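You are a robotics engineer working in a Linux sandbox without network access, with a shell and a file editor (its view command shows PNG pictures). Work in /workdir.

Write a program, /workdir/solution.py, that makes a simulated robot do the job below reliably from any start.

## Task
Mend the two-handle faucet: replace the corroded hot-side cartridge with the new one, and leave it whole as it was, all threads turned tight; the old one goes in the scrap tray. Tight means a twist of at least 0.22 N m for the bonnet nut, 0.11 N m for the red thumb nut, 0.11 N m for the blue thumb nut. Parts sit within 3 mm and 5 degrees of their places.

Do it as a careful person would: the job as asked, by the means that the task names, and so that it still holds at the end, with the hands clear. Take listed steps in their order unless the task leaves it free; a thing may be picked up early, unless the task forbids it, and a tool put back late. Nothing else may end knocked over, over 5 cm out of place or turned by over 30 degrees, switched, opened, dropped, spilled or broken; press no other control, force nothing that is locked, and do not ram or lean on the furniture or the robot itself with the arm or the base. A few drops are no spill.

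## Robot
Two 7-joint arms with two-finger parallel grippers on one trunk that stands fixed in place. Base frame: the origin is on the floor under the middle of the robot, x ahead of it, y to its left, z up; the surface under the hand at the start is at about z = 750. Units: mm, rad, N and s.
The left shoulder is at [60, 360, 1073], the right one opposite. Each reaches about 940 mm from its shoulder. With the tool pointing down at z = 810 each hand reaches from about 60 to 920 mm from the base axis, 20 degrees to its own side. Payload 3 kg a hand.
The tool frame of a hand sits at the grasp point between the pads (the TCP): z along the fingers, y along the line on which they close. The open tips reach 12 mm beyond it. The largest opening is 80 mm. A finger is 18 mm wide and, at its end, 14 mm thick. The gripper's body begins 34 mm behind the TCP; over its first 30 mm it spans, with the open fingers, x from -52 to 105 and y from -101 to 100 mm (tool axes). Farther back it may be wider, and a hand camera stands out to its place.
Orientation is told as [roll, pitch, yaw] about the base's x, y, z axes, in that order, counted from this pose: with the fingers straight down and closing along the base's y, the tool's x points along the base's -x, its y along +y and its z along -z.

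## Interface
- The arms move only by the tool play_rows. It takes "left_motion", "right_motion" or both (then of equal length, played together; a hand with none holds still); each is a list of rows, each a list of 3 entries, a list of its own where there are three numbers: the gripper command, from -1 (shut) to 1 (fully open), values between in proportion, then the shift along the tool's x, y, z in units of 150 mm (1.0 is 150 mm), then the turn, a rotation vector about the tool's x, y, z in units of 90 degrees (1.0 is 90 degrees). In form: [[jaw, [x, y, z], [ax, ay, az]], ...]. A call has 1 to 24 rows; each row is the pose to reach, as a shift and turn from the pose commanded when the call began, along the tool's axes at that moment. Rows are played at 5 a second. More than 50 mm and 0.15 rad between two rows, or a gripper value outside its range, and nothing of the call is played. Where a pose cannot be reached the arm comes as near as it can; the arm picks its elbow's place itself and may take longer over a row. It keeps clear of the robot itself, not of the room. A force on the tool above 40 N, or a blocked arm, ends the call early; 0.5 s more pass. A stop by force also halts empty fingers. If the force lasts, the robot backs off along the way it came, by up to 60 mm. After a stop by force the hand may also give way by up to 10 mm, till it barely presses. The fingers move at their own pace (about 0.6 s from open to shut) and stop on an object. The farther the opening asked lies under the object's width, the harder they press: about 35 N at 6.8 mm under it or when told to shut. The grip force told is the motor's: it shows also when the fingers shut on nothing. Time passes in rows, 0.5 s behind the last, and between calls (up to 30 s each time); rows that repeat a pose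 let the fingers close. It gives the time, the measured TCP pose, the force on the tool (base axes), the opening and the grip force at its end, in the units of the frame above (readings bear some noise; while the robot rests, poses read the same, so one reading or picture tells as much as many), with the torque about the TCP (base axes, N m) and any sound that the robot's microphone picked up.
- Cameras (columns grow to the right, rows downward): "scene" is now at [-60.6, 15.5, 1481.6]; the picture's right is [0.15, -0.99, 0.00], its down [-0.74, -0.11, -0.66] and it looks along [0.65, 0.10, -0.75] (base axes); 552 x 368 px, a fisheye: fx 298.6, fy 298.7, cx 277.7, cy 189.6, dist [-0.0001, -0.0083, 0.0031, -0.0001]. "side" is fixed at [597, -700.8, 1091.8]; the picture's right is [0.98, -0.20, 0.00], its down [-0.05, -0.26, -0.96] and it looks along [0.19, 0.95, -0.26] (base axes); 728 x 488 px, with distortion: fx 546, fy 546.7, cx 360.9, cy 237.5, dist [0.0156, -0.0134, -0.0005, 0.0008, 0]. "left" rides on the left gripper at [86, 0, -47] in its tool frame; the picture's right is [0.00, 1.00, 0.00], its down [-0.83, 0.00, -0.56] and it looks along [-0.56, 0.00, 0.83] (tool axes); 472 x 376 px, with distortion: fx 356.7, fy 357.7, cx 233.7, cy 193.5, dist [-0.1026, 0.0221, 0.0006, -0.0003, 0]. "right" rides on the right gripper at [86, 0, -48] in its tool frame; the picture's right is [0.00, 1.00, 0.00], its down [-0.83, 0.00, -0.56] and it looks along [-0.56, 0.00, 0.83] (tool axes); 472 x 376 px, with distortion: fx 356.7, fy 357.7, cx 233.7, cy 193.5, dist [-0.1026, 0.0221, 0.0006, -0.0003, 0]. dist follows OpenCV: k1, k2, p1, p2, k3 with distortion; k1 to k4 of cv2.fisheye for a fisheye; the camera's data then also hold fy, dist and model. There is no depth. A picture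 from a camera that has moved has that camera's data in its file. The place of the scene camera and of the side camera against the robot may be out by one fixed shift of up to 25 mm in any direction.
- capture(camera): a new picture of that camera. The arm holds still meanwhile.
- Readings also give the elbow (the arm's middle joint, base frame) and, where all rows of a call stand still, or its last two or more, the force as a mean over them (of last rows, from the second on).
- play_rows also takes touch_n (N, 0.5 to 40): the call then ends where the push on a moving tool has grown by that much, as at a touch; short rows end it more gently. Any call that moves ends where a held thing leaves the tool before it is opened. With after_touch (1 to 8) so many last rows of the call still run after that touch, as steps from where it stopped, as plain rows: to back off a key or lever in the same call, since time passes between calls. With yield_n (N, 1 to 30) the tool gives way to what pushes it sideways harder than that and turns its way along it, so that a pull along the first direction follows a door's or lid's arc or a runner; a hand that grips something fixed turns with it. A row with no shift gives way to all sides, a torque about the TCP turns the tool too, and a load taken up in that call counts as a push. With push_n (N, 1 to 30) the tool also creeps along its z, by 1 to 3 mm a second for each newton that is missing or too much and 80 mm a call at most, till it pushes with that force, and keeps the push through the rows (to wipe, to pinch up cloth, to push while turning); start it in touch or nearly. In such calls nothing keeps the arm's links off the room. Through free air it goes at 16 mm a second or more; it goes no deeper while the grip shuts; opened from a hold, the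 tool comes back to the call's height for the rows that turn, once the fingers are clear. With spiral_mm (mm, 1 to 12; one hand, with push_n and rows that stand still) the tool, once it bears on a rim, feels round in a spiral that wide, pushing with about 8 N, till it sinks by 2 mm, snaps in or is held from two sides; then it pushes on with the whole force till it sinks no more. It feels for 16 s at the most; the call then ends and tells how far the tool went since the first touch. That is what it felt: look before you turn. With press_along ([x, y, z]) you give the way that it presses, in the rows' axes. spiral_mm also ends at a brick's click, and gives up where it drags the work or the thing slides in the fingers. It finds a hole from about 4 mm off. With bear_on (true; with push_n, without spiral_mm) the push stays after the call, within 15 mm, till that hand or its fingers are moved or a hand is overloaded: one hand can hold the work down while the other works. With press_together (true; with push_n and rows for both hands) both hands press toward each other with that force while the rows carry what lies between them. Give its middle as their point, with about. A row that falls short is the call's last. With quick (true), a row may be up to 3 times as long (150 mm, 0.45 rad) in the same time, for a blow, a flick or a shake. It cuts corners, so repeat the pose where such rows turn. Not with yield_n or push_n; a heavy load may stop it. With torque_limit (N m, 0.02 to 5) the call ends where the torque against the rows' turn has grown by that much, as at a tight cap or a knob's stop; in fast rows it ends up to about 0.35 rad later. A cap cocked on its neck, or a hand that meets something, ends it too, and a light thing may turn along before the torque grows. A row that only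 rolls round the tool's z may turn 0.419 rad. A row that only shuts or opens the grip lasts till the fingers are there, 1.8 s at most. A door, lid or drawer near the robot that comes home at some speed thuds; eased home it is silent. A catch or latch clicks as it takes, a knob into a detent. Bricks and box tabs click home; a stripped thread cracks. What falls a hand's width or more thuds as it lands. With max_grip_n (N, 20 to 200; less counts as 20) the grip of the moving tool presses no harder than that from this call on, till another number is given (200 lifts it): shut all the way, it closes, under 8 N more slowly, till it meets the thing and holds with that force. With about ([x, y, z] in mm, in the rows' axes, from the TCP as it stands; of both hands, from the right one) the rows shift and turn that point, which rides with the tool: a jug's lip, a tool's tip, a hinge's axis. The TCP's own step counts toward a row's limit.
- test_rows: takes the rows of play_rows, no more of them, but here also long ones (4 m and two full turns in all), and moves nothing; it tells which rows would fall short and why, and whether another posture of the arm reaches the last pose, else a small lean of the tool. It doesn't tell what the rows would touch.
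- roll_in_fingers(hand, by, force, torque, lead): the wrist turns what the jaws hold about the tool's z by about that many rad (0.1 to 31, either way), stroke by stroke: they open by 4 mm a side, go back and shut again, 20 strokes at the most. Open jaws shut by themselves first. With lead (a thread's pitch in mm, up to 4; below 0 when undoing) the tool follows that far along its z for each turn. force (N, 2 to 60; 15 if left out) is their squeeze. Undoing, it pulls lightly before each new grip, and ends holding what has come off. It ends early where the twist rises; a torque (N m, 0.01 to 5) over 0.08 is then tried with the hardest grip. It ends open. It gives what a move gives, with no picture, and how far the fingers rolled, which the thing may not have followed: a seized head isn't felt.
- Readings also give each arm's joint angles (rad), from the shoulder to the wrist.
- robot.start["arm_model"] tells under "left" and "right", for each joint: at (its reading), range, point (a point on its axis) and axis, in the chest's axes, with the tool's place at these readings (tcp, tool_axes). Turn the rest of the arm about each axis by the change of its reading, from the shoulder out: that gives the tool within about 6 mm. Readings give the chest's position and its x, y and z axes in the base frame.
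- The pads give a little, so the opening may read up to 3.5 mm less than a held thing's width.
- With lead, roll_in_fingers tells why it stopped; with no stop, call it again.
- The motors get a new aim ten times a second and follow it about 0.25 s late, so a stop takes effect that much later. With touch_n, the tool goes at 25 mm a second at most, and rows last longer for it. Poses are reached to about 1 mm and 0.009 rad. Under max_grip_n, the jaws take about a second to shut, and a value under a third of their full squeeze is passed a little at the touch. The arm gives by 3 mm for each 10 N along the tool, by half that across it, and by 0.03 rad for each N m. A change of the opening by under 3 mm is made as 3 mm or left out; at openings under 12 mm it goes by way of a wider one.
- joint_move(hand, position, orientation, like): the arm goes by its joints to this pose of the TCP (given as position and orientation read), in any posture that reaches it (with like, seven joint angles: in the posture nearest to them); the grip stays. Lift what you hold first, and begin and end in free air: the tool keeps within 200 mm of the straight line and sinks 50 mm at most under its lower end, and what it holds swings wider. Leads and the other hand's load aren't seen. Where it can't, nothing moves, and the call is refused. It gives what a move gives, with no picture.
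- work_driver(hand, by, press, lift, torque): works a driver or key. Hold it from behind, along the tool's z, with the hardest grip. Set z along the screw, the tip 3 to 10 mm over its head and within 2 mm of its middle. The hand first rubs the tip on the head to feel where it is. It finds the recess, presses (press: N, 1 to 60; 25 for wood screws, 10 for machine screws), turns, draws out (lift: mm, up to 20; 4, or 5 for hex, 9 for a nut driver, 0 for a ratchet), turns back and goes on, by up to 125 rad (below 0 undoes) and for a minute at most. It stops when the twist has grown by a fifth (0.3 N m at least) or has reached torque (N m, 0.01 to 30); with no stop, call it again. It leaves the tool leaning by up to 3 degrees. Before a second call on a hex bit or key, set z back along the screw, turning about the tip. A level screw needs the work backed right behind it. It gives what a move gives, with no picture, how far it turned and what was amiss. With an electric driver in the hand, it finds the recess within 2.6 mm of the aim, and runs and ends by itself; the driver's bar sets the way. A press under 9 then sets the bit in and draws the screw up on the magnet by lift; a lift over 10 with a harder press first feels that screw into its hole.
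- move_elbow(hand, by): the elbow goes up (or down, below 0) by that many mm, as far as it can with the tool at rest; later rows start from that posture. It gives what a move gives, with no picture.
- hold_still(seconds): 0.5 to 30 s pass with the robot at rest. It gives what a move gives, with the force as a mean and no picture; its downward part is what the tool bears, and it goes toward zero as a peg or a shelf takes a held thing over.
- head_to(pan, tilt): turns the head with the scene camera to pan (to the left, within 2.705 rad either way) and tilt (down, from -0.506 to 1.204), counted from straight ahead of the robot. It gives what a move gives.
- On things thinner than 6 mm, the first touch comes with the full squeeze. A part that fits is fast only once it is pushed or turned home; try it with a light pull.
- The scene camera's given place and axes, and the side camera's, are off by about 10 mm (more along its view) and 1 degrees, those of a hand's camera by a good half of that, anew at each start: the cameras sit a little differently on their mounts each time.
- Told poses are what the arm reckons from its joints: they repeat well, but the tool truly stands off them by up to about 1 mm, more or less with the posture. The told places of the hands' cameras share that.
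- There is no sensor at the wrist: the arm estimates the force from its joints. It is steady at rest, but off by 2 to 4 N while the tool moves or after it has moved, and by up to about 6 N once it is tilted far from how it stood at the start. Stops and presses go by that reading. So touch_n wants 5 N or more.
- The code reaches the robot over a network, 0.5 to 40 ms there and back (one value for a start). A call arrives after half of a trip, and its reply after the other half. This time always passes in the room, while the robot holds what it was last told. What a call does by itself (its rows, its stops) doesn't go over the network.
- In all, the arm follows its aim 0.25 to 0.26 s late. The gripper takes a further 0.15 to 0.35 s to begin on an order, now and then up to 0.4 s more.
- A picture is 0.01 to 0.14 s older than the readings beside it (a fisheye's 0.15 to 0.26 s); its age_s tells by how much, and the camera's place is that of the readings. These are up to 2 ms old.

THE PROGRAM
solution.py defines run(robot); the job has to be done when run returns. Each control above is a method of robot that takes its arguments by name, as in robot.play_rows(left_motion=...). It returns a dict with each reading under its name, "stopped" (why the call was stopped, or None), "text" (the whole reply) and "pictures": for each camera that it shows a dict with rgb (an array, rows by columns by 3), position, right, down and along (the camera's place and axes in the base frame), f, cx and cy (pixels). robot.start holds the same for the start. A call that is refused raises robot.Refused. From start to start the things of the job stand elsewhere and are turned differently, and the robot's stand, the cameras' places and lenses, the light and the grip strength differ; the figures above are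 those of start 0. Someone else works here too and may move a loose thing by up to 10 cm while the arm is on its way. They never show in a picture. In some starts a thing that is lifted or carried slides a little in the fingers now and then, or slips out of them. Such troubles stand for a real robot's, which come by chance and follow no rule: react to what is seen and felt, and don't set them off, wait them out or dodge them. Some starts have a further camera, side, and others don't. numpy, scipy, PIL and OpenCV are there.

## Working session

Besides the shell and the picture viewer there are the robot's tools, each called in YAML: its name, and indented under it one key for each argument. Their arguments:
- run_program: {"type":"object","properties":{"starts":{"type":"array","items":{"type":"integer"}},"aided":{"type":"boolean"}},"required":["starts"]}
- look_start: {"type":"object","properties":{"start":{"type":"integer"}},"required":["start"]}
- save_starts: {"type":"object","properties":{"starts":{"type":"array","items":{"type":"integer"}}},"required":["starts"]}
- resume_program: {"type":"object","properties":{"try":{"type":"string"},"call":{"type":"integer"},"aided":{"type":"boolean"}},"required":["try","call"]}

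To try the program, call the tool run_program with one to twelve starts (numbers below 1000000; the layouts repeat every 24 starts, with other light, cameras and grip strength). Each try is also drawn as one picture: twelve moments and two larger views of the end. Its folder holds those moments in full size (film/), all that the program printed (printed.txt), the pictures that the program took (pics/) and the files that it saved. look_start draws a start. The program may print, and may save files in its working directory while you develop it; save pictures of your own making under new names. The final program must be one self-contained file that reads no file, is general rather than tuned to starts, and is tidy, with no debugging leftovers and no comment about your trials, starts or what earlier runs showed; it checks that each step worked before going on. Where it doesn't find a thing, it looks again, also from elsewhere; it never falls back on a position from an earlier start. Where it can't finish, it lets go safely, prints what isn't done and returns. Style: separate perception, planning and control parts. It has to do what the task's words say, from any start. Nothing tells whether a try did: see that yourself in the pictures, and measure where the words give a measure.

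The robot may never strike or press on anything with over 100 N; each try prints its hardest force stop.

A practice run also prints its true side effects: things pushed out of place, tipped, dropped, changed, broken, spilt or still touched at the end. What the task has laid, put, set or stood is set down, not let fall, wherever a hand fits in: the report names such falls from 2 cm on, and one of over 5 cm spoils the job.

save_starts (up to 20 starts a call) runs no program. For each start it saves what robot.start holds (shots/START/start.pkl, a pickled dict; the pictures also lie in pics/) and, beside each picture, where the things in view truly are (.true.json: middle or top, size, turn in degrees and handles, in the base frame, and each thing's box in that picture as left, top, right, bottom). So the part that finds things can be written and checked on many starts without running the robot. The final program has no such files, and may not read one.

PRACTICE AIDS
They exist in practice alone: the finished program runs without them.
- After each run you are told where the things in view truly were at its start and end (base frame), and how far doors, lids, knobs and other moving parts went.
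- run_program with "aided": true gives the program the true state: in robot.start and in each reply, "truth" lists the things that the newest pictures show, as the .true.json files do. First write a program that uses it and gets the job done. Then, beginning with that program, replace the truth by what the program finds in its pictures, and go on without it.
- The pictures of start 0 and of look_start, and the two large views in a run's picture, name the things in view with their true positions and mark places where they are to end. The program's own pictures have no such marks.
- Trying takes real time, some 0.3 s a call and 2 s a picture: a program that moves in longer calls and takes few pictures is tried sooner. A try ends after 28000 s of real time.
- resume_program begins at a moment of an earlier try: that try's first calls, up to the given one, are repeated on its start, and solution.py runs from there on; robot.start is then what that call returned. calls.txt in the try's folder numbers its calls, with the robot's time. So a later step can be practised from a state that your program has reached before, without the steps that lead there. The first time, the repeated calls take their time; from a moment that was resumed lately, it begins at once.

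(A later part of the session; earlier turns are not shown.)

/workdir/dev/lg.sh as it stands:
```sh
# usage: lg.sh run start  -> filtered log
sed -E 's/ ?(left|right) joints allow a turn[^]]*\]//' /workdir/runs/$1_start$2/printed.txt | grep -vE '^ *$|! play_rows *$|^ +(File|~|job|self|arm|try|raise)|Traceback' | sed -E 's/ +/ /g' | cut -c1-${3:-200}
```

run_program:
  starts: [72,82,76,84,85,86,87,88,89,90,91,92]
  aided: true

```text
start 72: the program ran to its end; ended at 659 s after 417 calls; force stops 0; side effects: none; picture: runs/031_start72/film.png
truly, at the start (base frame, mm): two-handle faucet middle [730.0, 60.0, 816.0], turned -90.0 degrees; new cartridge middle [773.0, 296.0, 790.0], turned -3.0 degrees; trim cover middle [773.0, 162.0, 818.0], turned -90.0 degrees; faucet handle middle [773.0, 162.0, 852.0], turned -90.0 degrees; trim cover middle [773.0, -42.0, 818.0], turned -90.0 degrees; faucet handle middle [773.0, -42.0, 852.0], turned -90.0 degrees; red thumb nut middle [773.0, 162.0, 874.0], turned -90.0 degrees; blue thumb nut middle [773.0, -42.0, 874.0], turned -90.0 degrees; scrap tray inside top [740.0, -180.0, 754.0], turned -90.0 degrees; spares dish middle [773.0, 296.0, 757.0], turned -93.0 degrees; scrap tray middle [740.0, -180.0, 761.0], turned -90.0 degrees
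truly, at the end (base frame, mm): two-handle faucet middle [730.0, 61.0, 816.0], turned -90.0 degrees; new cartridge middle [772.0, 162.0, 838.0], turned -3.0 degrees; trim cover middle [637.0, 370.0, 766.0], turned -90.0 degrees; faucet handle middle [638.0, 300.0, 763.0], turned -90.0 degrees; trim cover middle [773.0, -41.0, 818.0], turned -90.0 degrees; faucet handle middle [773.0, -41.0, 852.0], turned -90.0 degrees; bonnet nut middle [637.0, -150.0, 759.0], turned -104.0 degrees; red thumb nut middle [637.0, 230.0, 758.0], turned 18.0 degrees; blue thumb nut middle [773.0, -41.0, 874.0], turned -90.0 degrees; corroded hot-side cartridge middle [746.0, -185.0, 790.0], turned -90.0 degrees; scrap tray inside top [748.0, -183.0, 754.0], turned -92.0 degrees
truly, parts that move: brown carton back bottom flap turns from 90 (shut) to 0 (open) degrees: 0 at the start, 0 to 0 on the way, 0 at the end; brown carton front bottom flap turns from 90 (shut) to 0 (open) degrees: 0 at the start, 0 to 0 on the way, 0 at the end; brown carton left bottom flap turns from 90 (shut) to 0 (open) degrees: 0 at the start, 0 to 0 on the way, 0 at the end

start 82: the program ran to its end; ended at 1067 s after 703 calls; force stops 0; side effects: none; picture: runs/031_start82/film.png
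truly, at the start (base frame, mm): two-handle faucet middle [730.0, 60.0, 816.0], turned -90.0 degrees; new cartridge middle [772.0, 308.0, 790.0], turned 28.0 degrees; trim cover middle [773.0, 162.0, 818.0], turned -90.0 degrees; faucet handle middle [773.0, 162.0, 852.0], turned -90.0 degrees; trim cover middle [773.0, -42.0, 818.0], turned -90.0 degrees; faucet handle middle [773.0, -42.0, 852.0], turned -90.0 degrees; red thumb nut middle [773.0, 162.0, 874.0], turned -90.0 degrees; blue thumb nut middle [773.0, -42.0, 874.0], turned -90.0 degrees; scrap tray inside top [740.0, -180.0, 754.0], turned -90.0 degrees; spares dish middle [772.0, 308.0, 757.0], turned -62.0 degrees; scrap tray middle [740.0, -180.0, 761.0], turned -90.0 degrees
truly, at the end (base frame, mm): two-handle faucet middle [729.0, 60.0, 816.0], turned -90.0 degrees; new cartridge middle [771.0, 162.0, 838.0], turned 27.0 degrees; trim cover middle [771.0, 163.0, 818.0], turned -111.0 degrees; faucet handle middle [771.0, 162.0, 852.0], turned -90.0 degrees; trim cover middle [772.0, -41.0, 818.0], turned -90.0 degrees; faucet handle middle [772.0, -41.0, 852.0], turned -90.0 degrees; red thumb nut middle [771.0, 162.0, 874.0], turned 151.0 degrees; blue thumb nut middle [772.0, -41.0, 874.0], turned -107.0 degrees; corroded hot-side cartridge middle [743.0, -182.0, 790.0], turned -90.0 degrees; scrap tray inside top [747.0, -182.0, 754.0], turned -92.0 degrees
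truly, parts that move: brown carton back bottom flap turns from 90 (shut) to 0 (open) degrees: 0 at the start, 0 to 0 on the way, 0 at the end; brown carton front bottom flap turns from 90 (shut) to 0 (open) degrees: 0 at the start, 0 to 0 on the way, 0 at the end; brown carton left bottom flap turns from 90 (shut) to 0 (open) degrees: 0 at the start, 0 to 0 on the way, 0 at the end

start 76: the program ran to its end; ended at 1050 s after 707 calls; force stops 0; side effects: none; picture: runs/031_start76/film.png
truly, at the start (base frame, mm): two-handle faucet middle [730.0, 60.0, 816.0], turned -90.0 degrees; new cartridge middle [760.0, 301.0, 790.0], turned -31.0 degrees; trim cover middle [773.0, 162.0, 818.0], turned -90.0 degrees; faucet handle middle [773.0, 162.0, 852.0], turned -90.0 degrees; trim cover middle [773.0, -42.0, 818.0], turned -90.0 degrees; faucet handle middle [773.0, -42.0, 852.0], turned -90.0 degrees; red thumb nut middle [773.0, 162.0, 874.0], turned -90.0 degrees; blue thumb nut middle [773.0, -42.0, 874.0], turned -90.0 degrees; scrap tray inside top [740.0, -180.0, 754.0], turned -90.0 degrees; scrap tray middle [740.0, -180.0, 761.0], turned -90.0 degrees
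truly, at the end (base frame, mm): two-handle faucet middle [730.0, 60.0, 816.0], turned -90.0 degrees; new cartridge middle [773.0, 162.0, 838.0], turned -31.0 degrees; trim cover middle [774.0, 162.0, 818.0], turned -90.0 degrees; faucet handle middle [773.0, 162.0, 852.0], turned -91.0 degrees; trim cover middle [773.0, -42.0, 818.0], turned -90.0 degrees; faucet handle middle [773.0, -42.0, 852.0], turned -90.0 degrees; red thumb nut middle [773.0, 162.0, 874.0], turned 157.0 degrees; blue thumb nut middle [773.0, -42.0, 874.0], turned -105.0 degrees; corroded hot-side cartridge middle [735.0, -181.0, 790.0], turned -76.0 degrees; scrap tray inside top [740.0, -180.0, 754.0], turned -90.0 degrees
truly, parts that move: brown carton back bottom flap turns from 90 (shut) to 0 (open) degrees: 0 at the start, 0 to 0 on the way, 0 at the end; brown carton front bottom flap turns from 90 (shut) to 0 (open) degrees: 0 at the start, 0 to 0 on the way, 0 at the end; brown carton left bottom flap turns from 90 (shut) to 0 (open) degrees: 0 at the start, 0 to 0 on the way, 0 at the end

start 84: the program ran to its end; ended at 861 s after 638 calls; force stops 0; side effects: none; picture: runs/031_start84/film.png
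truly, at the start (base frame, mm): two-handle faucet middle [730.0, 60.0, 816.0], turned -90.0 degrees; new cartridge middle [750.0, 297.0, 790.0], turned -9.0 degrees; trim cover middle [773.0, 162.0, 818.0], turned -90.0 degrees; faucet handle middle [773.0, 162.0, 852.0], turned -90.0 degrees; trim cover middle [773.0, -42.0, 818.0], turned -90.0 degrees; faucet handle middle [773.0, -42.0, 852.0], turned -90.0 degrees; red thumb nut middle [773.0, 162.0, 874.0], turned -90.0 degrees; blue thumb nut middle [773.0, -42.0, 874.0], turned -90.0 degrees; scrap tray inside top [740.0, -180.0, 754.0], turned -90.0 degrees; spares dish middle [750.0, 297.0, 757.0], turned -99.0 degrees
truly, at the end (base frame, mm): two-handle faucet middle [730.0, 60.0, 816.0], turned -90.0 degrees; new cartridge middle [772.0, 162.0, 838.0], turned -9.0 degrees; trim cover middle [773.0, 162.0, 818.0], turned -89.0 degrees; faucet handle middle [772.0, 162.0, 852.0], turned -90.0 degrees; trim cover middle [773.0, -41.0, 818.0], turned -90.0 degrees; faucet handle middle [773.0, -41.0, 852.0], turned -90.0 degrees; red thumb nut middle [772.0, 162.0, 874.0], turned 153.0 degrees; blue thumb nut middle [773.0, -41.0, 874.0], turned -106.0 degrees; corroded hot-side cartridge middle [735.0, -180.0, 790.0], turned -89.0 degrees; scrap tray inside top [740.0, -180.0, 754.0], turned -90.0 degrees
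truly, parts that move: brown carton back bottom flap turns from 90 (shut) to 0 (open) degrees: 0 at the start, 0 to 0 on the way, 0 at the end; brown carton front bottom flap turns from 90 (shut) to 0 (open) degrees: 0 at the start, 0 to 0 on the way, 0 at the end; brown carton left bottom flap turns from 90 (shut) to 0 (open) degrees: 0 at the start, 0 to 0 on the way, 0 at the end

start 85: the program ran to its end; ended at 936 s after 668 calls; force stops 0; side effects: none; picture: runs/031_start85/film.png
truly, at the start (base frame, mm): two-handle faucet middle [730.0, 60.0, 816.0], turned -90.0 degrees; new cartridge middle [764.0, 313.0, 790.0], turned 19.0 degrees; trim cover middle [773.0, 162.0, 818.0], turned -90.0 degrees; faucet handle middle [773.0, 162.0, 852.0], turned -90.0 degrees; trim cover middle [773.0, -42.0, 818.0], turned -90.0 degrees; faucet handle middle [773.0, -42.0, 852.0], turned -90.0 degrees; red thumb nut middle [773.0, 162.0, 874.0], turned -90.0 degrees; blue thumb nut middle [773.0, -42.0, 874.0], turned -90.0 degrees; scrap tray inside top [740.0, -180.0, 754.0], turned -90.0 degrees; scrap tray middle [740.0, -180.0, 761.0], turned -90.0 degrees; spares dish middle [764.0, 313.0, 757.0], turned -71.0 degrees
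truly, at the end (base frame, mm): two-handle faucet middle [729.0, 61.0, 816.0], turned -89.0 degrees; new cartridge middle [771.0, 163.0, 838.0], turned 19.0 degrees; trim cover middle [770.0, 164.0, 818.0], turned -89.0 degrees; faucet handle middle [771.0, 164.0, 852.0], turned -91.0 degrees; trim cover middle [772.0, -40.0, 818.0], turned -89.0 degrees; faucet handle middle [772.0, -40.0, 852.0], turned -90.0 degrees; red thumb nut middle [770.0, 163.0, 874.0], turned 152.0 degrees; blue thumb nut middle [772.0, -40.0, 874.0], turned -106.0 degrees; corroded hot-side cartridge middle [737.0, -182.0, 790.0], turned -90.0 degrees; scrap tray inside top [740.0, -180.0, 754.0], turned -90.0 degrees
truly, parts that move: brown carton back bottom flap turns from 90 (shut) to 0 (open) degrees: 0 at the start, 0 to 0 on the way, 0 at the end; brown carton front bottom flap turns from 90 (shut) to 0 (open) degrees: 0 at the start, 0 to 0 on the way, 0 at the end; brown carton left bottom flap turns from 90 (shut) to 0 (open) degrees: 0 at the start, 0 to 0 on the way, 0 at the end

start 86: the program ran to its end; ended at 1000 s after 692 calls; force stops 0; side effects: none; picture: runs/031_start86/film.png
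truly, at the start (base frame, mm): two-handle faucet middle [730.0, 60.0, 816.0], turned -90.0 degrees; new cartridge middle [750.0, 315.0, 790.0], turned 4.0 degrees; trim cover middle [773.0, 162.0, 818.0], turned -90.0 degrees; faucet handle middle [773.0, 162.0, 852.0], turned -90.0 degrees; trim cover middle [773.0, -42.0, 818.0], turned -90.0 degrees; faucet handle middle [773.0, -42.0, 852.0], turned -90.0 degrees; red thumb nut middle [773.0, 162.0, 874.0], turned -90.0 degrees; blue thumb nut middle [773.0, -42.0, 874.0], turned -90.0 degrees; scrap tray inside top [740.0, -180.0, 754.0], turned -90.0 degrees; scrap tray middle [740.0, -180.0, 761.0], turned -90.0 degrees; spares dish middle [750.0, 315.0, 757.0], turned -86.0 degrees
truly, at the end (base frame, mm): two-handle faucet middle [729.0, 60.0, 816.0], turned -90.0 degrees; new cartridge middle [771.0, 162.0, 838.0], turned 4.0 degrees; trim cover middle [771.0, 161.0, 818.0], turned -90.0 degrees; faucet handle middle [771.0, 162.0, 852.0], turned 10.0 degrees; trim cover middle [773.0, -41.0, 818.0], turned -90.0 degrees; faucet handle middle [773.0, -41.0, 852.0], turned -90.0 degrees; red thumb nut middle [771.0, 162.0, 874.0], turned 155.0 degrees; blue thumb nut middle [773.0, -41.0, 874.0], turned -108.0 degrees; corroded hot-side cartridge middle [737.0, -181.0, 790.0], turned -90.0 degrees; scrap tray inside top [740.0, -180.0, 754.0], turned -90.0 degrees
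truly, parts that move: brown carton back bottom flap turns from 90 (shut) to 0 (open) degrees: 0 at the start, 0 to 0 on the way, 0 at the end; brown carton front bottom flap turns from 90 (shut) to 0 (open) degrees: 0 at the start, 0 to 0 on the way, 0 at the end; brown carton left bottom flap turns from 90 (shut) to 0 (open) degrees: 0 at the start, 0 to 0 on the way, 0 at the end

start 87: the program ran to its end; ended at 997 s after 691 calls; force stops 0; side effects: none; picture: runs/031_start87/film.png
truly, at the start (base frame, mm): two-handle faucet middle [730.0, 60.0, 816.0], turned -90.0 degrees; new cartridge middle [780.0, 313.0, 790.0], turned 13.0 degrees; trim cover middle [773.0, 162.0, 818.0], turned -90.0 degrees; faucet handle middle [773.0, 162.0, 852.0], turned -90.0 degrees; trim cover middle [773.0, -42.0, 818.0], turned -90.0 degrees; faucet handle middle [773.0, -42.0, 852.0], turned -90.0 degrees; red thumb nut middle [773.0, 162.0, 874.0], turned -90.0 degrees; blue thumb nut middle [773.0, -42.0, 874.0], turned -90.0 degrees; scrap tray inside top [740.0, -180.0, 754.0], turned -90.0 degrees; scrap tray middle [740.0, -180.0, 761.0], turned -90.0 degrees
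truly, at the end (base frame, mm): two-handle faucet middle [729.0, 61.0, 816.0], turned -89.0 degrees; new cartridge middle [770.0, 163.0, 838.0], turned 13.0 degrees; trim cover middle [770.0, 164.0, 818.0], turned -87.0 degrees; faucet handle middle [770.0, 163.0, 852.0], turned -89.0 degrees; trim cover middle [772.0, -40.0, 818.0], turned -89.0 degrees; faucet handle middle [773.0, -40.0, 852.0], turned -90.0 degrees; red thumb nut middle [770.0, 163.0, 874.0], turned -110.0 degrees; blue thumb nut middle [773.0, -40.0, 874.0], turned -105.0 degrees; corroded hot-side cartridge middle [735.0, -181.0, 790.0], turned -89.0 degrees; scrap tray inside top [740.0, -180.0, 754.0], turned -90.0 degrees
truly, parts that move: brown carton back bottom flap turns from 90 (shut) to 0 (open) degrees: 0 at the start, 0 to 0 on the way, 0 at the end; brown carton front bottom flap turns from 90 (shut) to 0 (open) degrees: 0 at the start, 0 to 0 on the way, 0 at the end; brown carton left bottom flap turns from 90 (shut) to 0 (open) degrees: 0 at the start, 0 to 0 on the way, 0 at the end

start 88: the program ran to its end; ended at 1031 s after 716 calls; force stops 0; side effects: none; picture: runs/031_start88/film.png
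truly, at the start (base frame, mm): two-handle faucet middle [730.0, 60.0, 816.0], turned -90.0 degrees; new cartridge middle [751.0, 283.0, 790.0], turned -3.0 degrees; trim cover middle [773.0, 162.0, 818.0], turned -90.0 degrees; faucet handle middle [773.0, 162.0, 852.0], turned -90.0 degrees; trim cover middle [773.0, -42.0, 818.0], turned -90.0 degrees; faucet handle middle [773.0, -42.0, 852.0], turned -90.0 degrees; red thumb nut middle [773.0, 162.0, 874.0], turned -90.0 degrees; blue thumb nut middle [773.0, -42.0, 874.0], turned -90.0 degrees; scrap tray inside top [740.0, -180.0, 754.0], turned -90.0 degrees; scrap tray middle [740.0, -180.0, 761.0], turned -90.0 degrees; spares dish middle [751.0, 283.0, 757.0], turned -93.0 degrees
truly, at the end (base frame, mm): two-handle faucet middle [727.0, 59.0, 816.0], turned -89.0 degrees; new cartridge middle [767.0, 162.0, 838.0], turned -2.0 degrees; trim cover middle [766.0, 162.0, 818.0], turned -89.0 degrees; faucet handle middle [767.0, 162.0, 852.0], turned -95.0 degrees; trim cover middle [771.0, -41.0, 818.0], turned -89.0 degrees; faucet handle middle [772.0, -41.0, 852.0], turned -89.0 degrees; red thumb nut middle [767.0, 162.0, 874.0], turned 157.0 degrees; blue thumb nut middle [772.0, -41.0, 874.0], turned -101.0 degrees; corroded hot-side cartridge middle [737.0, -180.0, 790.0], turned -89.0 degrees; scrap tray inside top [740.0, -180.0, 754.0], turned -90.0 degrees
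truly, parts that move: brown carton back bottom flap turns from 90 (shut) to 0 (open) degrees: 0 at the start, 0 to 0 on the way, 0 at the end; brown carton front bottom flap turns from 90 (shut) to 0 (open) degrees: 0 at the start, 0 to 0 on the way, 0 at the end; brown carton left bottom flap turns from 90 (shut) to 0 (open) degrees: 0 at the start, 0 to 0 on the way, 0 at the end

start 89: the program ran to its end; ended at 1087 s after 709 calls; force stops 0; side effects: none; picture: runs/031_start89/film.png
truly, at the start (base frame, mm): two-handle faucet middle [730.0, 60.0, 816.0], turned -90.0 degrees; new cartridge middle [754.0, 308.0, 790.0], turned 11.0 degrees; trim cover middle [773.0, 162.0, 818.0], turned -90.0 degrees; faucet handle middle [773.0, 162.0, 852.0], turned -90.0 degrees; trim cover middle [773.0, -42.0, 818.0], turned -90.0 degrees; faucet handle middle [773.0, -42.0, 852.0], turned -90.0 degrees; red thumb nut middle [773.0, 162.0, 874.0], turned -90.0 degrees; blue thumb nut middle [773.0, -42.0, 874.0], turned -90.0 degrees; scrap tray inside top [740.0, -180.0, 754.0], turned -90.0 degrees; scrap tray middle [740.0, -180.0, 761.0], turned -90.0 degrees; spares dish middle [754.0, 308.0, 757.0], turned -79.0 degrees
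truly, at the end (base frame, mm): two-handle faucet middle [729.0, 60.0, 816.0], turned -90.0 degrees; new cartridge middle [771.0, 162.0, 838.0], turned 11.0 degrees; trim cover middle [770.0, 162.0, 818.0], turned 82.0 degrees; faucet handle middle [770.0, 162.0, 852.0], turned -90.0 degrees; trim cover middle [773.0, -41.0, 818.0], turned -90.0 degrees; faucet handle middle [773.0, -41.0, 852.0], turned -90.0 degrees; red thumb nut middle [771.0, 162.0, 874.0], turned 153.0 degrees; blue thumb nut middle [773.0, -41.0, 874.0], turned -106.0 degrees; corroded hot-side cartridge middle [744.0, -183.0, 790.0], turned -90.0 degrees; scrap tray inside top [749.0, -183.0, 754.0], turned -93.0 degrees
truly, parts that move: brown carton back bottom flap turns from 90 (shut) to 0 (open) degrees: 0 at the start, 0 to 0 on the way, 0 at the end; brown carton front bottom flap turns from 90 (shut) to 0 (open) degrees: 0 at the start, 0 to 0 on the way, 0 at the end; brown carton left bottom flap turns from 90 (shut) to 0 (open) degrees: 0 at the start, 0 to 0 on the way, 0 at the end

start 90: the program ran to its end; ended at 1092 s after 745 calls; force stops 0; side effects: none; picture: runs/031_start90/film.png
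truly, at the start (base frame, mm): two-handle faucet middle [730.0, 60.0, 816.0], turned -90.0 degrees; new cartridge middle [769.0, 304.0, 790.0], turned 27.0 degrees; trim cover middle [773.0, 162.0, 818.0], turned -90.0 degrees; faucet handle middle [773.0, 162.0, 852.0], turned -90.0 degrees; trim cover middle [773.0, -42.0, 818.0], turned -90.0 degrees; faucet handle middle [773.0, -42.0, 852.0], turned -90.0 degrees; red thumb nut middle [773.0, 162.0, 874.0], turned -90.0 degrees; blue thumb nut middle [773.0, -42.0, 874.0], turned -90.0 degrees; scrap tray inside top [740.0, -180.0, 754.0], turned -90.0 degrees; scrap tray middle [740.0, -180.0, 761.0], turned -90.0 degrees; spares dish middle [769.0, 304.0, 757.0], turned -63.0 degrees
truly, at the end (base frame, mm): two-handle faucet middle [730.0, 60.0, 816.0], turned -90.0 degrees; new cartridge middle [773.0, 161.0, 838.0], turned 27.0 degrees; trim cover middle [772.0, 161.0, 818.0], turned -90.0 degrees; faucet handle middle [772.0, 160.0, 852.0], turned -91.0 degrees; trim cover middle [773.0, -42.0, 818.0], turned -90.0 degrees; faucet handle middle [772.0, -42.0, 852.0], turned -90.0 degrees; red thumb nut middle [772.0, 162.0, 874.0], turned 156.0 degrees; blue thumb nut middle [773.0, -42.0, 874.0], turned -106.0 degrees; corroded hot-side cartridge middle [735.0, -179.0, 790.0], turned -89.0 degrees; scrap tray inside top [740.0, -180.0, 754.0], turned -90.0 degrees
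truly, parts that move: brown carton back bottom flap turns from 90 (shut) to 0 (open) degrees: 0 at the start, 0 to 0 on the way, 0 at the end; brown carton front bottom flap turns from 90 (shut) to 0 (open) degrees: 0 at the start, 0 to 0 on the way, 0 at the end; brown carton left bottom flap turns from 90 (shut) to 0 (open) degrees: 0 at the start, 0 to 0 on the way, 0 at the end

start 91: the program ran to its end; ended at 1030 s after 726 calls; force stops 0; side effects: none; picture: runs/031_start91/film.png
truly, at the start (base frame, mm): two-handle faucet middle [730.0, 10.0, 816.0], turned -90.0 degrees; new cartridge middle [756.0, 235.0, 790.0], turned 3.0 degrees; trim cover middle [773.0, 112.0, 818.0], turned -90.0 degrees; faucet handle middle [773.0, 112.0, 852.0], turned -90.0 degrees; trim cover middle [773.0, -92.0, 818.0], turned -90.0 degrees; faucet handle middle [773.0, -92.0, 852.0], turned -90.0 degrees; red thumb nut middle [773.0, 112.0, 874.0], turned -90.0 degrees; blue thumb nut middle [773.0, -92.0, 874.0], turned -90.0 degrees; scrap tray inside top [740.0, -230.0, 754.0], turned -90.0 degrees; spares dish middle [756.0, 235.0, 757.0], turned -87.0 degrees
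truly, at the end (base frame, mm): two-handle faucet middle [731.0, 11.0, 816.0], turned -90.0 degrees; new cartridge middle [775.0, 112.0, 838.0], turned 2.0 degrees; trim cover middle [775.0, 112.0, 818.0], turned -83.0 degrees; faucet handle middle [775.0, 111.0, 852.0], turned -44.0 degrees; trim cover middle [773.0, -91.0, 818.0], turned -90.0 degrees; faucet handle middle [773.0, -91.0, 852.0], turned -91.0 degrees; red thumb nut middle [774.0, 112.0, 874.0], turned 154.0 degrees; blue thumb nut middle [773.0, -91.0, 874.0], turned -109.0 degrees; corroded hot-side cartridge middle [738.0, -230.0, 790.0], turned -75.0 degrees; scrap tray inside top [740.0, -230.0, 754.0], turned -90.0 degrees
truly, parts that move: brown carton back bottom flap turns from 90 (shut) to 0 (open) degrees: 0 at the start, 0 to 0 on the way, 0 at the end; brown carton front bottom flap turns from 90 (shut) to 0 (open) degrees: 0 at the start, 0 to 0 on the way, 0 at the end; brown carton left bottom flap turns from 90 (shut) to 0 (open) degrees: 0 at the start, 0 to 0 on the way, 0 at the end

start 92: the program ran to its end; ended at 1010 s after 688 calls; force stops 0; side effects: none; picture: runs/031_start92/film.png
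truly, at the start (base frame, mm): two-handle faucet middle [730.0, 60.0, 816.0], turned -90.0 degrees; new cartridge middle [770.0, 306.0, 790.0], turned -8.0 degrees; trim cover middle [773.0, 162.0, 818.0], turned -90.0 degrees; faucet handle middle [773.0, 162.0, 852.0], turned -90.0 degrees; trim cover middle [773.0, -42.0, 818.0], turned -90.0 degrees; faucet handle middle [773.0, -42.0, 852.0], turned -90.0 degrees; red thumb nut middle [773.0, 162.0, 874.0], turned -90.0 degrees; blue thumb nut middle [773.0, -42.0, 874.0], turned -90.0 degrees; scrap tray inside top [740.0, -180.0, 754.0], turned -90.0 degrees; scrap tray middle [740.0, -180.0, 761.0], turned -90.0 degrees; spares dish middle [770.0, 306.0, 757.0], turned -98.0 degrees
truly, at the end (base frame, mm): two-handle faucet middle [732.0, 61.0, 816.0], turned -91.0 degrees; new cartridge middle [777.0, 162.0, 838.0], turned -68.0 degrees; trim cover middle [777.0, 162.0, 818.0], turned -90.0 degrees; faucet handle middle [777.0, 163.0, 852.0], turned -92.0 degrees; trim cover middle [774.0, -41.0, 818.0], turned -91.0 degrees; faucet handle middle [774.0, -41.0, 852.0], turned -91.0 degrees; red thumb nut middle [776.0, 162.0, 874.0], turned 154.0 degrees; blue thumb nut middle [774.0, -41.0, 874.0], turned -111.0 degrees; corroded hot-side cartridge middle [738.0, -181.0, 790.0], turned -91.0 degrees; scrap tray inside top [740.0, -180.0, 754.0], turned -90.0 degrees
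truly, parts that move: brown carton back bottom flap turns from 90 (shut) to 0 (open) degrees: 0 at the start, 0 to 0 on the way, 0 at the end; brown carton front bottom flap turns from 90 (shut) to 0 (open) degrees: 0 at the start, 0 to 0 on the way, 0 at the end; brown carton left bottom flap turns from 90 (shut) to 0 (open) degrees: 0 at the start, 0 to 0 on the way, 0 at the end
```

```bash
cd /workdir; for s in 72 82 76 84 85 86 87 88 89 90 91 92; do echo "=== $s"; bash dev/lg.sh 031 $s 190 | grep -E 'DROP|While|Not done|mended|spiral|END|search|drag|Error|scrap tra\('; done
```

```text
=== 72
 90.5 #63 DROP red thumb nut [696.9 160.5 852. ]
While trying to take off the red thumb nut: the red thumb nut has slipped out of the fingers.
 133.0 #89 search L red thumb nut -> Lie[696.3 159.6 759.2]l1b88 
While trying to take off the red thumb nut: the red thumb nut is not between the fingers.
 181.9 #117 search L red thumb nut -> Lie[693. 171.7 759.4]l1b89 
 240.9 #145 search L red thumb nut -> Lie[636.3 229. 758.9]l0b127 
 445.7 #272 T scrap tra(748,-183,761 y-92 t0)
While trying to fit the bonnet nut: the left arm cannot reach that far.
While trying to fit the bonnet nut: the left arm cannot reach that far.
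While trying to fit the bonnet nut: the left arm cannot reach that far.
While trying to fit the bonnet nut: the left arm cannot reach that far.
While trying to fit the bonnet nut: the left arm cannot reach that far.
While trying to fit the bonnet nut: the left arm cannot reach that far.
While trying to fit the bonnet nut: the left arm cannot reach that far.
While trying to fit the bonnet nut: the left arm cannot reach that far.
Not done: fit the bonnet nut; fit the trim cover; fit the handle; fit the red thumb nut; make sure that the blue thumb nut is tight.
 658.6 #417 END rt=1472
=== 82
 140.6 #103 DROP trim cover [734.6 207.8 873.8]
While trying to take off the trim cover: the trim cover has slipped out of the fingers.
 213.9 #133 search L trim cover -> Lie[693.1 289.9 766.2]l180b14 
 293.1 #159 search L trim cover -> Lie[599.2 343.8 773.3]l88b54 
 372.5 #184 search L trim cover -> Lie[604.6 373.9 766.1]l1b-99 
 538.0 #280 T bonnet nu(636,-149,759 y-104 t0) scrap tra(747,-182,761 y-92 t0)
The faucet is mended and the old cartridge is in the scrap tray.
1066.9 #703 END rt=2516
=== 76
While trying to take off the bonnet nut: the bonnet nut is not between the fingers.
 364.2 #226 DROP old cartridge [703.4 162. 808.1]
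While trying to take off the old cartridge: the old cartridge has slipped out of the fingers.
 420.0 #260 search L bonnet nut -> Lie[640.7 389.5 758.6]l0b-180 
 453.5 #276 search L old cartridge -> Lie[704. 162.1 785.9]l0b-113 
 518.9 #303 search L old cartridge -> Lie[638.4 -89.9 786.1]l0b-117 
The faucet is mended and the old cartridge is in the scrap tray.
1049.5 #707 END rt=2507
=== 84
 5.8 #3 T scrap tra(740,-180,761 y-90 t0)
While trying to take off the trim cover: the trim cover has slipped out of the fingers.
The faucet is mended and the old cartridge is in the scrap tray.
 860.7 #638 END rt=2190
=== 85
 295.8 #189 DROP bonnet nut [733.4 229. 850.7]
While trying to take off the bonnet nut: the bonnet nut has slipped out of the fingers.
 353.6 #221 search L bonnet nut -> Lie[744.1 238.6 770.5]l90b88 
 412.6 #247 search L bonnet nut -> Lie[591.9 198.9 762.5]l1b149 
The faucet is mended and the old cartridge is in the scrap tray.
 935.8 #668 END rt=2226
=== 86
 113.9 #79 DROP handle [747.6 181.6 895.4]
While trying to take off the handle: the handle has slipped out of the fingers.
 168.5 #106 search L handle -> Lie[698.3 228. 771.6]l89b-45 
 227.6 #132 search L handle -> Lie[637.4 249.2 771.1]l91b136 
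 282.1 #157 search L handle -> Lie[607.3 249.5 763.3]l0b25 
The faucet is mended and the old cartridge is in the scrap tray.
1000.2 #692 END rt=2386
=== 87
 91.1 #63 DROP red thumb nut [732. 172.7 888. ]
While trying to take off the red thumb nut: the red thumb nut has slipped out of the fingers.
 131.7 #89 search L red thumb nut -> Lie[730.7 172.8 794.6]l0b95 
 185.5 #115 search L red thumb nut -> Lie[609. 203.1 758.3]l1b138 
While trying to take off the handle: the handle is stuck.
 804.4 #551 search L trim cover -> Lie[574. 330.8 766.1]l0b165 
The faucet is mended and the old cartridge is in the scrap tray.
 996.7 #691 END rt=2496
=== 88
 323.2 #207 DROP old cartridge [669.4 124.4 800.6]
While trying to take off the old cartridge: the old cartridge has slipped out of the fingers.
 376.5 #241 search L bonnet nut -> Lie[637.4 399.6 759. ]l3b152 
 408.1 #257 search L old cartridge -> Lie[669.7 125. 787.2]l0b138 
 470.3 #282 search L old cartridge -> Lie[ 638. -100.5 786.8]l0b179 
While trying to fit the handle: the handle is no longer in its place.
 879.3 #596 search L handle -> Lie[651.4 349.7 763.8]l1b22 
The faucet is mended and the old cartridge is in the scrap tray.
1030.7 #716 END rt=2622
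=== 89
 300.8 #193 T bonnet nu(639,-150,759 y-103 t0) scrap tra(742,-181,761 y-91 t0)
 305.2 #198 T scrap tra(749,-183,761 y-93 t0)
 661.7 #488 DROP trim cover [744. 200.8 894.1]
While trying to fit the trim cover: the trim cover has slipped out of the fingers.
 737.3 #517 search L trim cover -> Lie[784.1 291. 774.1]l164b5 
 821.8 #543 search L trim cover -> Lie[605.5 345.1 773.9]l89b30 
 898.9 #568 search L trim cover -> Lie[607. 384.7 765.2]l1b-154 
The faucet is mended and the old cartridge is in the scrap tray.
1087.0 #709 END rt=2572
=== 90
 431.2 #282 DROP bonnet nut [750.5 200.9 895.5]
While trying to fit the bonnet nut: the bonnet nut has slipped out of the fingers.
 489.5 #313 search L bonnet nut -> Lie[701.6 234.9 758.9]l177b-27 
While trying to fit the bonnet nut: something is in the way of the fingers at the bonnet nut.
 562.6 #348 search L bonnet nut -> Lie[701.6 234.5 758.9]l178b-38 
 624.7 #375 search L bonnet nut -> Lie[585.4 198.5 769. ]l90b28 
 677.7 #400 search L bonnet nut -> Lie[593.9 199.1 759.8]l0b77 
The faucet is mended and the old cartridge is in the scrap tray.
1091.8 #745 END rt=2633
=== 91
 5.0 #3 T scrap tra(740,-230,761 y-90 t0)
While trying to put the old cartridge in the scrap tray: the old cartridge has slipped out of the fingers.
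 407.6 #268 search R old cartridge -> Lie[ 638.6 -139.7 786.8]l0b-72 
 749.1 #535 DROP handle [737.2 141.4 895.2]
While trying to fit the handle: the handle has slipped out of the fingers.
 800.5 #562 search L handle -> Lie[736.3 142.6 808.5]l27b135 
While trying to fit the handle: the handle has slipped out of the fingers.
 863.7 #594 search L handle -> Lie[670.9 214.7 764.6]l0b-14 
The faucet is mended and the old cartridge is in the scrap tray.
1030.2 #726 END rt=2443
=== 92
 404.2 #262 DROP new cartridge [774.4 194.5 840.1]
While trying to fit the new cartridge: the new cartridge has slipped out of the fingers.
 481.6 #296 search L new cartridge -> Lie[780. 265.2 771.1]l68b73 
 559.9 #322 search L new cartridge -> Lie[610.5 220.6 786.8]l0b-136 
The faucet is mended and the old cartridge is in the scrap tray.
1010.3 #688 END rt=2459
```

```bash
cd /workdir; for s in 72 82 89; do echo "=== $s"; bash dev/lg.sh 031 $s 210 | grep -E 'set_down|scrap tra|STEP|X | ! ' | head -48; done
```

```text
=== 72
 0.0 #0 STEP find the faucet rt=0
 28.7 #23 STEP find the new cartridge rt=56
 33.4 #27 STEP take off the red thumb nut rt=65
 91.9 #64 ! play_rows heard: thud
 95.0 #66 X set_down Trouble the red thumb nut has slipped out of the fingers
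 100.7 #69 STEP take off the red thumb nut rt=264
 144.1 #94 X close_on Trouble the red thumb nut is not between the fingers
 150.0 #97 STEP take off the red thumb nut rt=369
 217.6 #129 set_down L -> None P[637.2 229.1 894.2]y-0t40
 240.9 #146 STEP take off the handle rt=578
 263.0 #158 set_down L -> None P[637.7 299.5 885.5]y-0t0
 264.2 #162 STEP take off the trim cover rt=628
 289.7 #174 set_down L -> None P[637. 369.2 885.3]y90t40
 291.4 #178 STEP take off the bonnet nut rt=686
 444.6 #269 set_down L -> None P[ 637.2 -151. 893.8]y90t40
 445.7 #272 T scrap tra(748,-183,761 y-92 t0)
 445.7 #273 STEP take off the old cartridge rt=1088
 475.5 #287 set_down L -> None P[637.2 -91.3 859.1]y-90t0
 476.6 #291 STEP put the old cartridge in the scrap tray rt=1153
 503.2 #312 spot_vessel scrap tray 750.35 -> ([ 745.7 -185. 754.4],85.91,True) 
 523.7 #323 set_down R -> None P[ 745.7 -185. 859.7]y0t0
 528.3 #326 STEP fit the new cartridge rt=1251
 552.5 #344 STEP fit the bonnet nut rt=1297
 555.8 #345 ! play_rows left hand out of reach, approached as far as the arm can: row 11 (row 11: joint 1 at its end (1 is at the shoulder); short by 1.0 mm and 0.14 rad)
 559.8 #347 STEP fit the bonnet nut rt=1307
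 568.5 #355 ! play_rows left hand out of reach, approached as far as the arm can: row 16 (row 16: joint 1 at its end (1 is at the shoulder); short by 11.0 mm and 0.087 rad)
 573.0 #357 STEP fit the bonnet nut rt=1329
 582.5 #365 ! play_rows left hand out of reach, approached as far as the arm can: row 16 (row 16: joint 1 at its end (1 is at the shoulder); short by 11.0 mm and 0.07 rad)
 587.7 #367 STEP fit the bonnet nut rt=1353
 597.2 #375 ! play_rows left hand out of reach, approached as far as the arm can: row 16 (row 16: joint 1 at its end (1 is at the shoulder); short by 13.0 mm and 0.105 rad)
 602.4 #377 STEP fit the bonnet nut rt=1377
 611.2 #385 ! play_rows left hand out of reach, approached as far as the arm can: row 16 (row 16: joint 1 at its end (1 is at the shoulder); short by 11.0 mm and 0.087 rad)
 615.7 #387 STEP fit the bonnet nut rt=1399
 625.2 #395 ! play_rows left hand out of reach, approached as far as the arm can: row 16 (row 16: joint 1 at its end (1 is at the shoulder); short by 10.0 mm and 0.07 rad)
 630.4 #397 STEP fit the bonnet nut rt=1422
 639.9 #405 ! play_rows left hand out of reach, approached as far as the arm can: row 16 (row 16: joint 1 at its end (1 is at the shoulder); short by 15.0 mm and 0.122 rad)
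 644.4 #407 STEP fit the bonnet nut rt=1447
 653.9 #415 ! play_rows left hand out of reach, approached as far as the arm can: row 16 (row 16: joint 1 at its end (1 is at the shoulder); short by 11.0 mm and 0.087 rad)
=== 82
 0.0 #0 STEP find the faucet rt=0
 28.2 #23 STEP find the new cartridge rt=58
 38.8 #35 STEP take off the red thumb nut rt=81
 103.9 #74 set_down L -> None P[637.9 199.1 891.6]y-0t0
 105.0 #78 STEP take off the handle rt=280
 125.3 #90 set_down L -> None P[638.2 268.9 886.5]y-0t0
 126.4 #94 STEP take off the trim cover rt=333
 141.7 #104 ! play_rows heard: thud
 145.7 #106 X set_down Trouble the trim cover has slipped out of the fingers
 150.2 #109 STEP take off the trim cover rt=382
 241.2 #143 set_down L -> None P[599.4 336.1 922.7]y-125t60
 320.7 #168 set_down L -> None P[606.6 376.2 901.8]y-125t60
 372.5 #185 STEP take off the bonnet nut rt=859
 536.9 #277 set_down L -> None P[ 637. -151.2 893.6]y90t40
 538.0 #280 T bonnet nu(636,-149,759 y-104 t0) scrap tra(747,-182,761 y-92 t0)
 538.0 #281 STEP take off the old cartridge rt=1280
 567.0 #295 set_down L -> None P[637.3 -91.2 859.4]y-90t0
 568.0 #299 STEP put the old cartridge in the scrap tray rt=1331
 594.5 #320 spot_vessel scrap tray 750.30 -> ([ 744.7 -183.2 754.3],87.48,True) 
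 614.5 #331 set_down R -> None P[ 744.7 -183.2 859.6]y0t0
 619.5 #334 STEP fit the new cartridge rt=1416
 644.0 #352 STEP fit the bonnet nut rt=1459
 881.0 #558 STEP fit the trim cover rt=2041
 911.0 #578 STEP fit the handle rt=2096
 939.9 #597 STEP fit the red thumb nut rt=2156
1039.3 #683 STEP make sure that the blue thumb nut is tight rt=2458
The faucet is mended and the old cartridge is in the scrap tray.
=== 89
 0.0 #0 STEP find the faucet rt=0
 31.9 #25 STEP find the new cartridge rt=67
 36.4 #29 STEP take off the red thumb nut rt=75
 100.5 #68 set_down L -> None P[638.5 199.2 891.4]y-0t0
 101.6 #72 STEP take off the handle rt=277
 121.8 #84 set_down L -> None P[637.9 269.1 886.4]y0t0
 122.9 #88 STEP take off the trim cover rt=336
 146.8 #100 set_down L -> None P[637.3 358.9 885.1]y90t40
 147.9 #104 STEP take off the bonnet nut rt=396
 300.8 #193 T bonnet nu(639,-150,759 y-103 t0) scrap tra(742,-181,761 y-91 t0)
 304.0 #195 set_down L -> None P[ 638.4 -150.8 892.7]y90t40
 305.2 #198 T scrap tra(749,-183,761 y-93 t0)
 305.2 #199 STEP take off the old cartridge rt=807
 332.9 #213 set_down L -> None P[638.5 -90.9 858.5]y-90t0
 334.0 #217 STEP put the old cartridge in the scrap tray rt=857
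 360.3 #238 spot_vessel scrap tray 749.80 -> ([ 745. -182. 753.8],87.10,True) 
 380.4 #249 set_down R -> None P[ 745. -182. 859.5]y0t0
 384.7 #252 STEP fit the new cartridge rt=943
 408.7 #270 STEP fit the bonnet nut rt=991
 647.7 #476 STEP fit the trim cover rt=1616
 663.1 #489 ! play_rows heard: thud
 667.4 #491 X insert Trouble the trim cover has slipped out of the fingers
 671.2 #493 STEP fit the trim cover rt=1655
 769.2 #527 set_down L -> None P[590.3 339.6 915.3]y-149t59
 847.0 #552 set_down L -> None P[602. 384.8 901.9]y-124t60
 937.6 #584 STEP fit the handle rt=2171
 964.0 #603 STEP fit the red thumb nut rt=2230
1060.1 #689 STEP make sure that the blue thumb nut is tight rt=2519
The faucet is mended and the old cartridge is in the scrap tray.
```

```bash
cd /workdir; bash dev/lg.sh 031 76 230 | grep -B9 -A12 'bonnet nut is not between' | head -34; echo ......; bash dev/lg.sh 031 87 230 | grep -B7 -A8 'While.*handle is stuck'; echo ......; bash dev/lg.sh 031 72 230 | grep -B5 -A2 'X close_on'; echo ......; bash dev/lg.sh 031 90 230 | grep -B4 -A2 'X close_on'; echo .....;  bash dev/lg.sh 031 84 230 | grep -B6 -A6 'While'
```

```text
 216.3 #139 T bonnet nu(773,162,819 y-118 t0)
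 223.9 #143 T bonnet nu(773,162,819 y-57 t0)
 230.5 #147 T bonnet nu(773,162,819 y3 t0)
 237.8 #151 T bonnet nu(773,162,820 y64 t0)
 245.4 #155 T bonnet nu(773,162,820 y125 t0)
 252.7 #159 T bonnet nu(773,162,820 y-174 t0)
 260.2 #163 T bonnet nu(773,162,820 y-113 t0)
 267.2 #167 T bonnet nu(773,162,821 y-52 t0)
 273.9 #171 T bonnet nu(774,162,821 y8 t0)
While trying to take off the bonnet nut: the bonnet nut is not between the fingers.
 285.2 #178 STEP take off the bonnet nut rt=715
 290.0 #180 best_match S3brass [773.8 161.1 811.5] 8 -> ([774.2 160.9 811.5],0.80) p21
 294.2 #182 sink L 811.52 -> -0.49 pt=[774. 161.8 811. ] e=[-0.3 0.9 -0.5] gap=49.7 F=[1. 1. 0.8]
 295.4 #183 close_on L G(bonnet nut,P[774.2 160.9 811.5]y115t40,w35/50) 30.00 -> None pt=[774.2 160.9 811.5] e=[-0.5 1. -0.5] gap=34.6 F=[0.3 0.8 0.3] off=[-7.5 0. 14.7]
 300.5 #189 stroke L 144.66 1.50 -> True pt=[774.6 161. 811.8] e=[-0.1 1.1 -0.3] gap=34.6 F=[3.7 2. 1.9]
 300.5 #189 T bonnet nu(774,162,821 y39 t0)
 307.4 #193 T bonnet nu(774,162,821 y100 t0)
 315.1 #197 T bonnet nu(774,162,821 y160 t0)
 322.4 #201 T bonnet nu(774,162,822 y-140 t0)
 329.0 #205 T bonnet nu(773,162,822 y-80 t0)
 330.5 #207 pulls_free L -> True pt=[773.8 160.3 819. ] e=[-0.4 -0.5 0.3] gap=34.6 F=[-0.1 0.4 -0.6]
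 330.5 #207 T bonnet nu(773,160,828 y-80 t0)
......
 185.5 #115 best_lie red thumb nut -> (Lie[609. 203.1 758.3]l1b138,0.79) p29
 185.5 #115 search L red thumb nut -> Lie[609. 203.1 758.3]l1b138 
 185.5 #116 STEP take off the handle rt=451
 192.9 #119 best_match S2white [772.9 161.6 839.4] 8 -> ([772.7 161.9 839.4],0.81) p30
 196.4 #121 sink L 839.40 -> -0.60 pt=[772.9 161.7 838.8] e=[ 0.2 -0.2 -0.6] gap=58.2 F=[-0.1 1. -0.5]
 198.0 #122 close_on L G(handle,P[772.7 161.9 839.4]y-1t0,w43/58) 20.00 -> None pt=[772.7 162. 839.4] e=[0.2 0.1 1. ] gap=43.7 F=[-0.3 1. 1.7] off=[ 0.2 0. 22. ]
 199.4 #124 pulls_free L -> False pt=[772.9 161.9 839.1] e=[0.4 0. 0.7] gap=43.7 F=[-0.8 0.8 0.1]
While trying to take off the handle: the handle is stuck.
 205.8 #128 STEP take off the handle rt=496
 209.9 #130 best_match S2white [772.7 161.9 839.4] 8 -> ([772.9 162.2 839.4],0.81) p31
 213.4 #132 sink L 839.40 -> 0.20 pt=[772.7 162.9 839.6] e=[-0.2 0.7 0.2] gap=56.6 F=[ 0. 0.1 -0.4]
 214.7 #133 close_on L G(handle,P[772.9 162.2 839.4]y-1t0,w43/58) 20.00 -> None pt=[772.9 162.5 839.4] e=[-0.3 0.3 0.2] gap=43.8 F=[ 0.9 -0.3 -0.8] off=[-0.3 0. 21.2]
 216.1 #135 pulls_free L -> True pt=[773.1 162.5 845.3] e=[-0.1 0.3 0.1] gap=43.8 F=[ 0.1 0.4 -2.7]
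 216.1 #135 T faucet ha(773,162,858 y-90 t0)
 220.0 #137 T faucet ha(638,261,806 y-90 t0)
 224.5 #138 sink L 750.40 -> -0.00 pt=[638.7 260.9 750.4] e=[-0.3 -0.6 -0. ] gap=43.8 F=[ 0.2 -0.1 -0.4]
......
 107.9 #73 best_match S3brass [772.4 294.6 754.4] 15 -> ([772.2 294.9 754.4],0.78) p13
 119.7 #81 best_lie red thumb nut -> (Lie[696.3 159.3 759. ]l2b129,0.59) p17
 133.0 #89 best_lie red thumb nut -> (Lie[696.3 159.6 759.2]l1b88,0.61) p21
 133.0 #89 search L red thumb nut -> Lie[696.3 159.6 759.2]l1b88 
 141.8 #92 sink L 750.35 -> -0.05 pt=[690.1 184.2 750.3] e=[ 0.4 0.2 -0.1] gap=79.9 F=[ 0.1 0.4 -0.1]
 144.1 #94 X close_on Trouble the red thumb nut is not between the fingers
While trying to take off the red thumb nut: the red thumb nut is not between the fingers.
 150.0 #97 STEP take off the red thumb nut rt=369
......
 467.5 #305 best_lie bonnet nut -> (Lie[702.4 234.7 758.8]l173b-11,0.64) p47
 489.5 #313 best_lie bonnet nut -> (Lie[701.6 234.9 758.9]l177b-27,0.68) p51
 489.5 #313 search L bonnet nut -> Lie[701.6 234.9 758.9]l177b-27 
 506.7 #319 sink L 767.88 -> 6.03 pt=[701.3 234.6 773.9] e=[ 0.2 -0.4 0. ] gap=45.1 F=[-1.6 -1. 1. ]
 506.7 #319 X close_on Trouble something is in the way of the fingers at the bonnet nut
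While trying to fit the bonnet nut: something is in the way of the fingers at the bonnet nut.
 514.5 #322 STEP fit the bonnet nut rt=1228
.....
 133.0 #91 close_on L G(trim cover,P[773.4 160.7 802.2]y90t40,w48/64) 20.00 -> None pt=[773.3 160.7 802.2] e=[-0.1 -0.3 -0.3] gap=48.6 F=[-1.7 1.2 2.1] off=[-14.2 -0. 20.5]
 134.5 #93 pulls_free L -> True pt=[772.9 160.6 808.4] e=[-0.5 -0.4 -0.1] gap=48.6 F=[-0.9 0.1 -0.7]
 134.5 #93 T trim cove(773,162,825 y-90 t0)
 135.8 #95 ! play_rows stopped in row 4 (left hand): the held thing left the tool; the commanded pose is now the measured one
 135.8 #95 T trim cove(774,161,818 y-90 t0)
 137.1 #96 X set_down Trouble the trim cover has slipped out of the fingers
While trying to take off the trim cover: the trim cover has slipped out of the fingers.
 142.2 #99 STEP take off the trim cover rt=374
 146.2 #101 T bonnet nu(773,162,817 y-90 t0)
 146.2 #101 best_match S3 [773.4 160.7 802.2] 4 -> ([773.9 160.8 802.2],0.68) p16
 149.7 #103 best_match S3brass [750.9 296.7 754.2] 15 -> ([750.4 296.4 754.2],0.78) p17
 151.6 #105 best_match S1red [637.7 197.6 750.2] 15 -> ([638.5 197.6 750.2],0.87) p18
 152.8 #107 best_match S2white [638.4 268.5 750.2] 15 -> ([638.8 268.5 750.2],0.78) p19
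```

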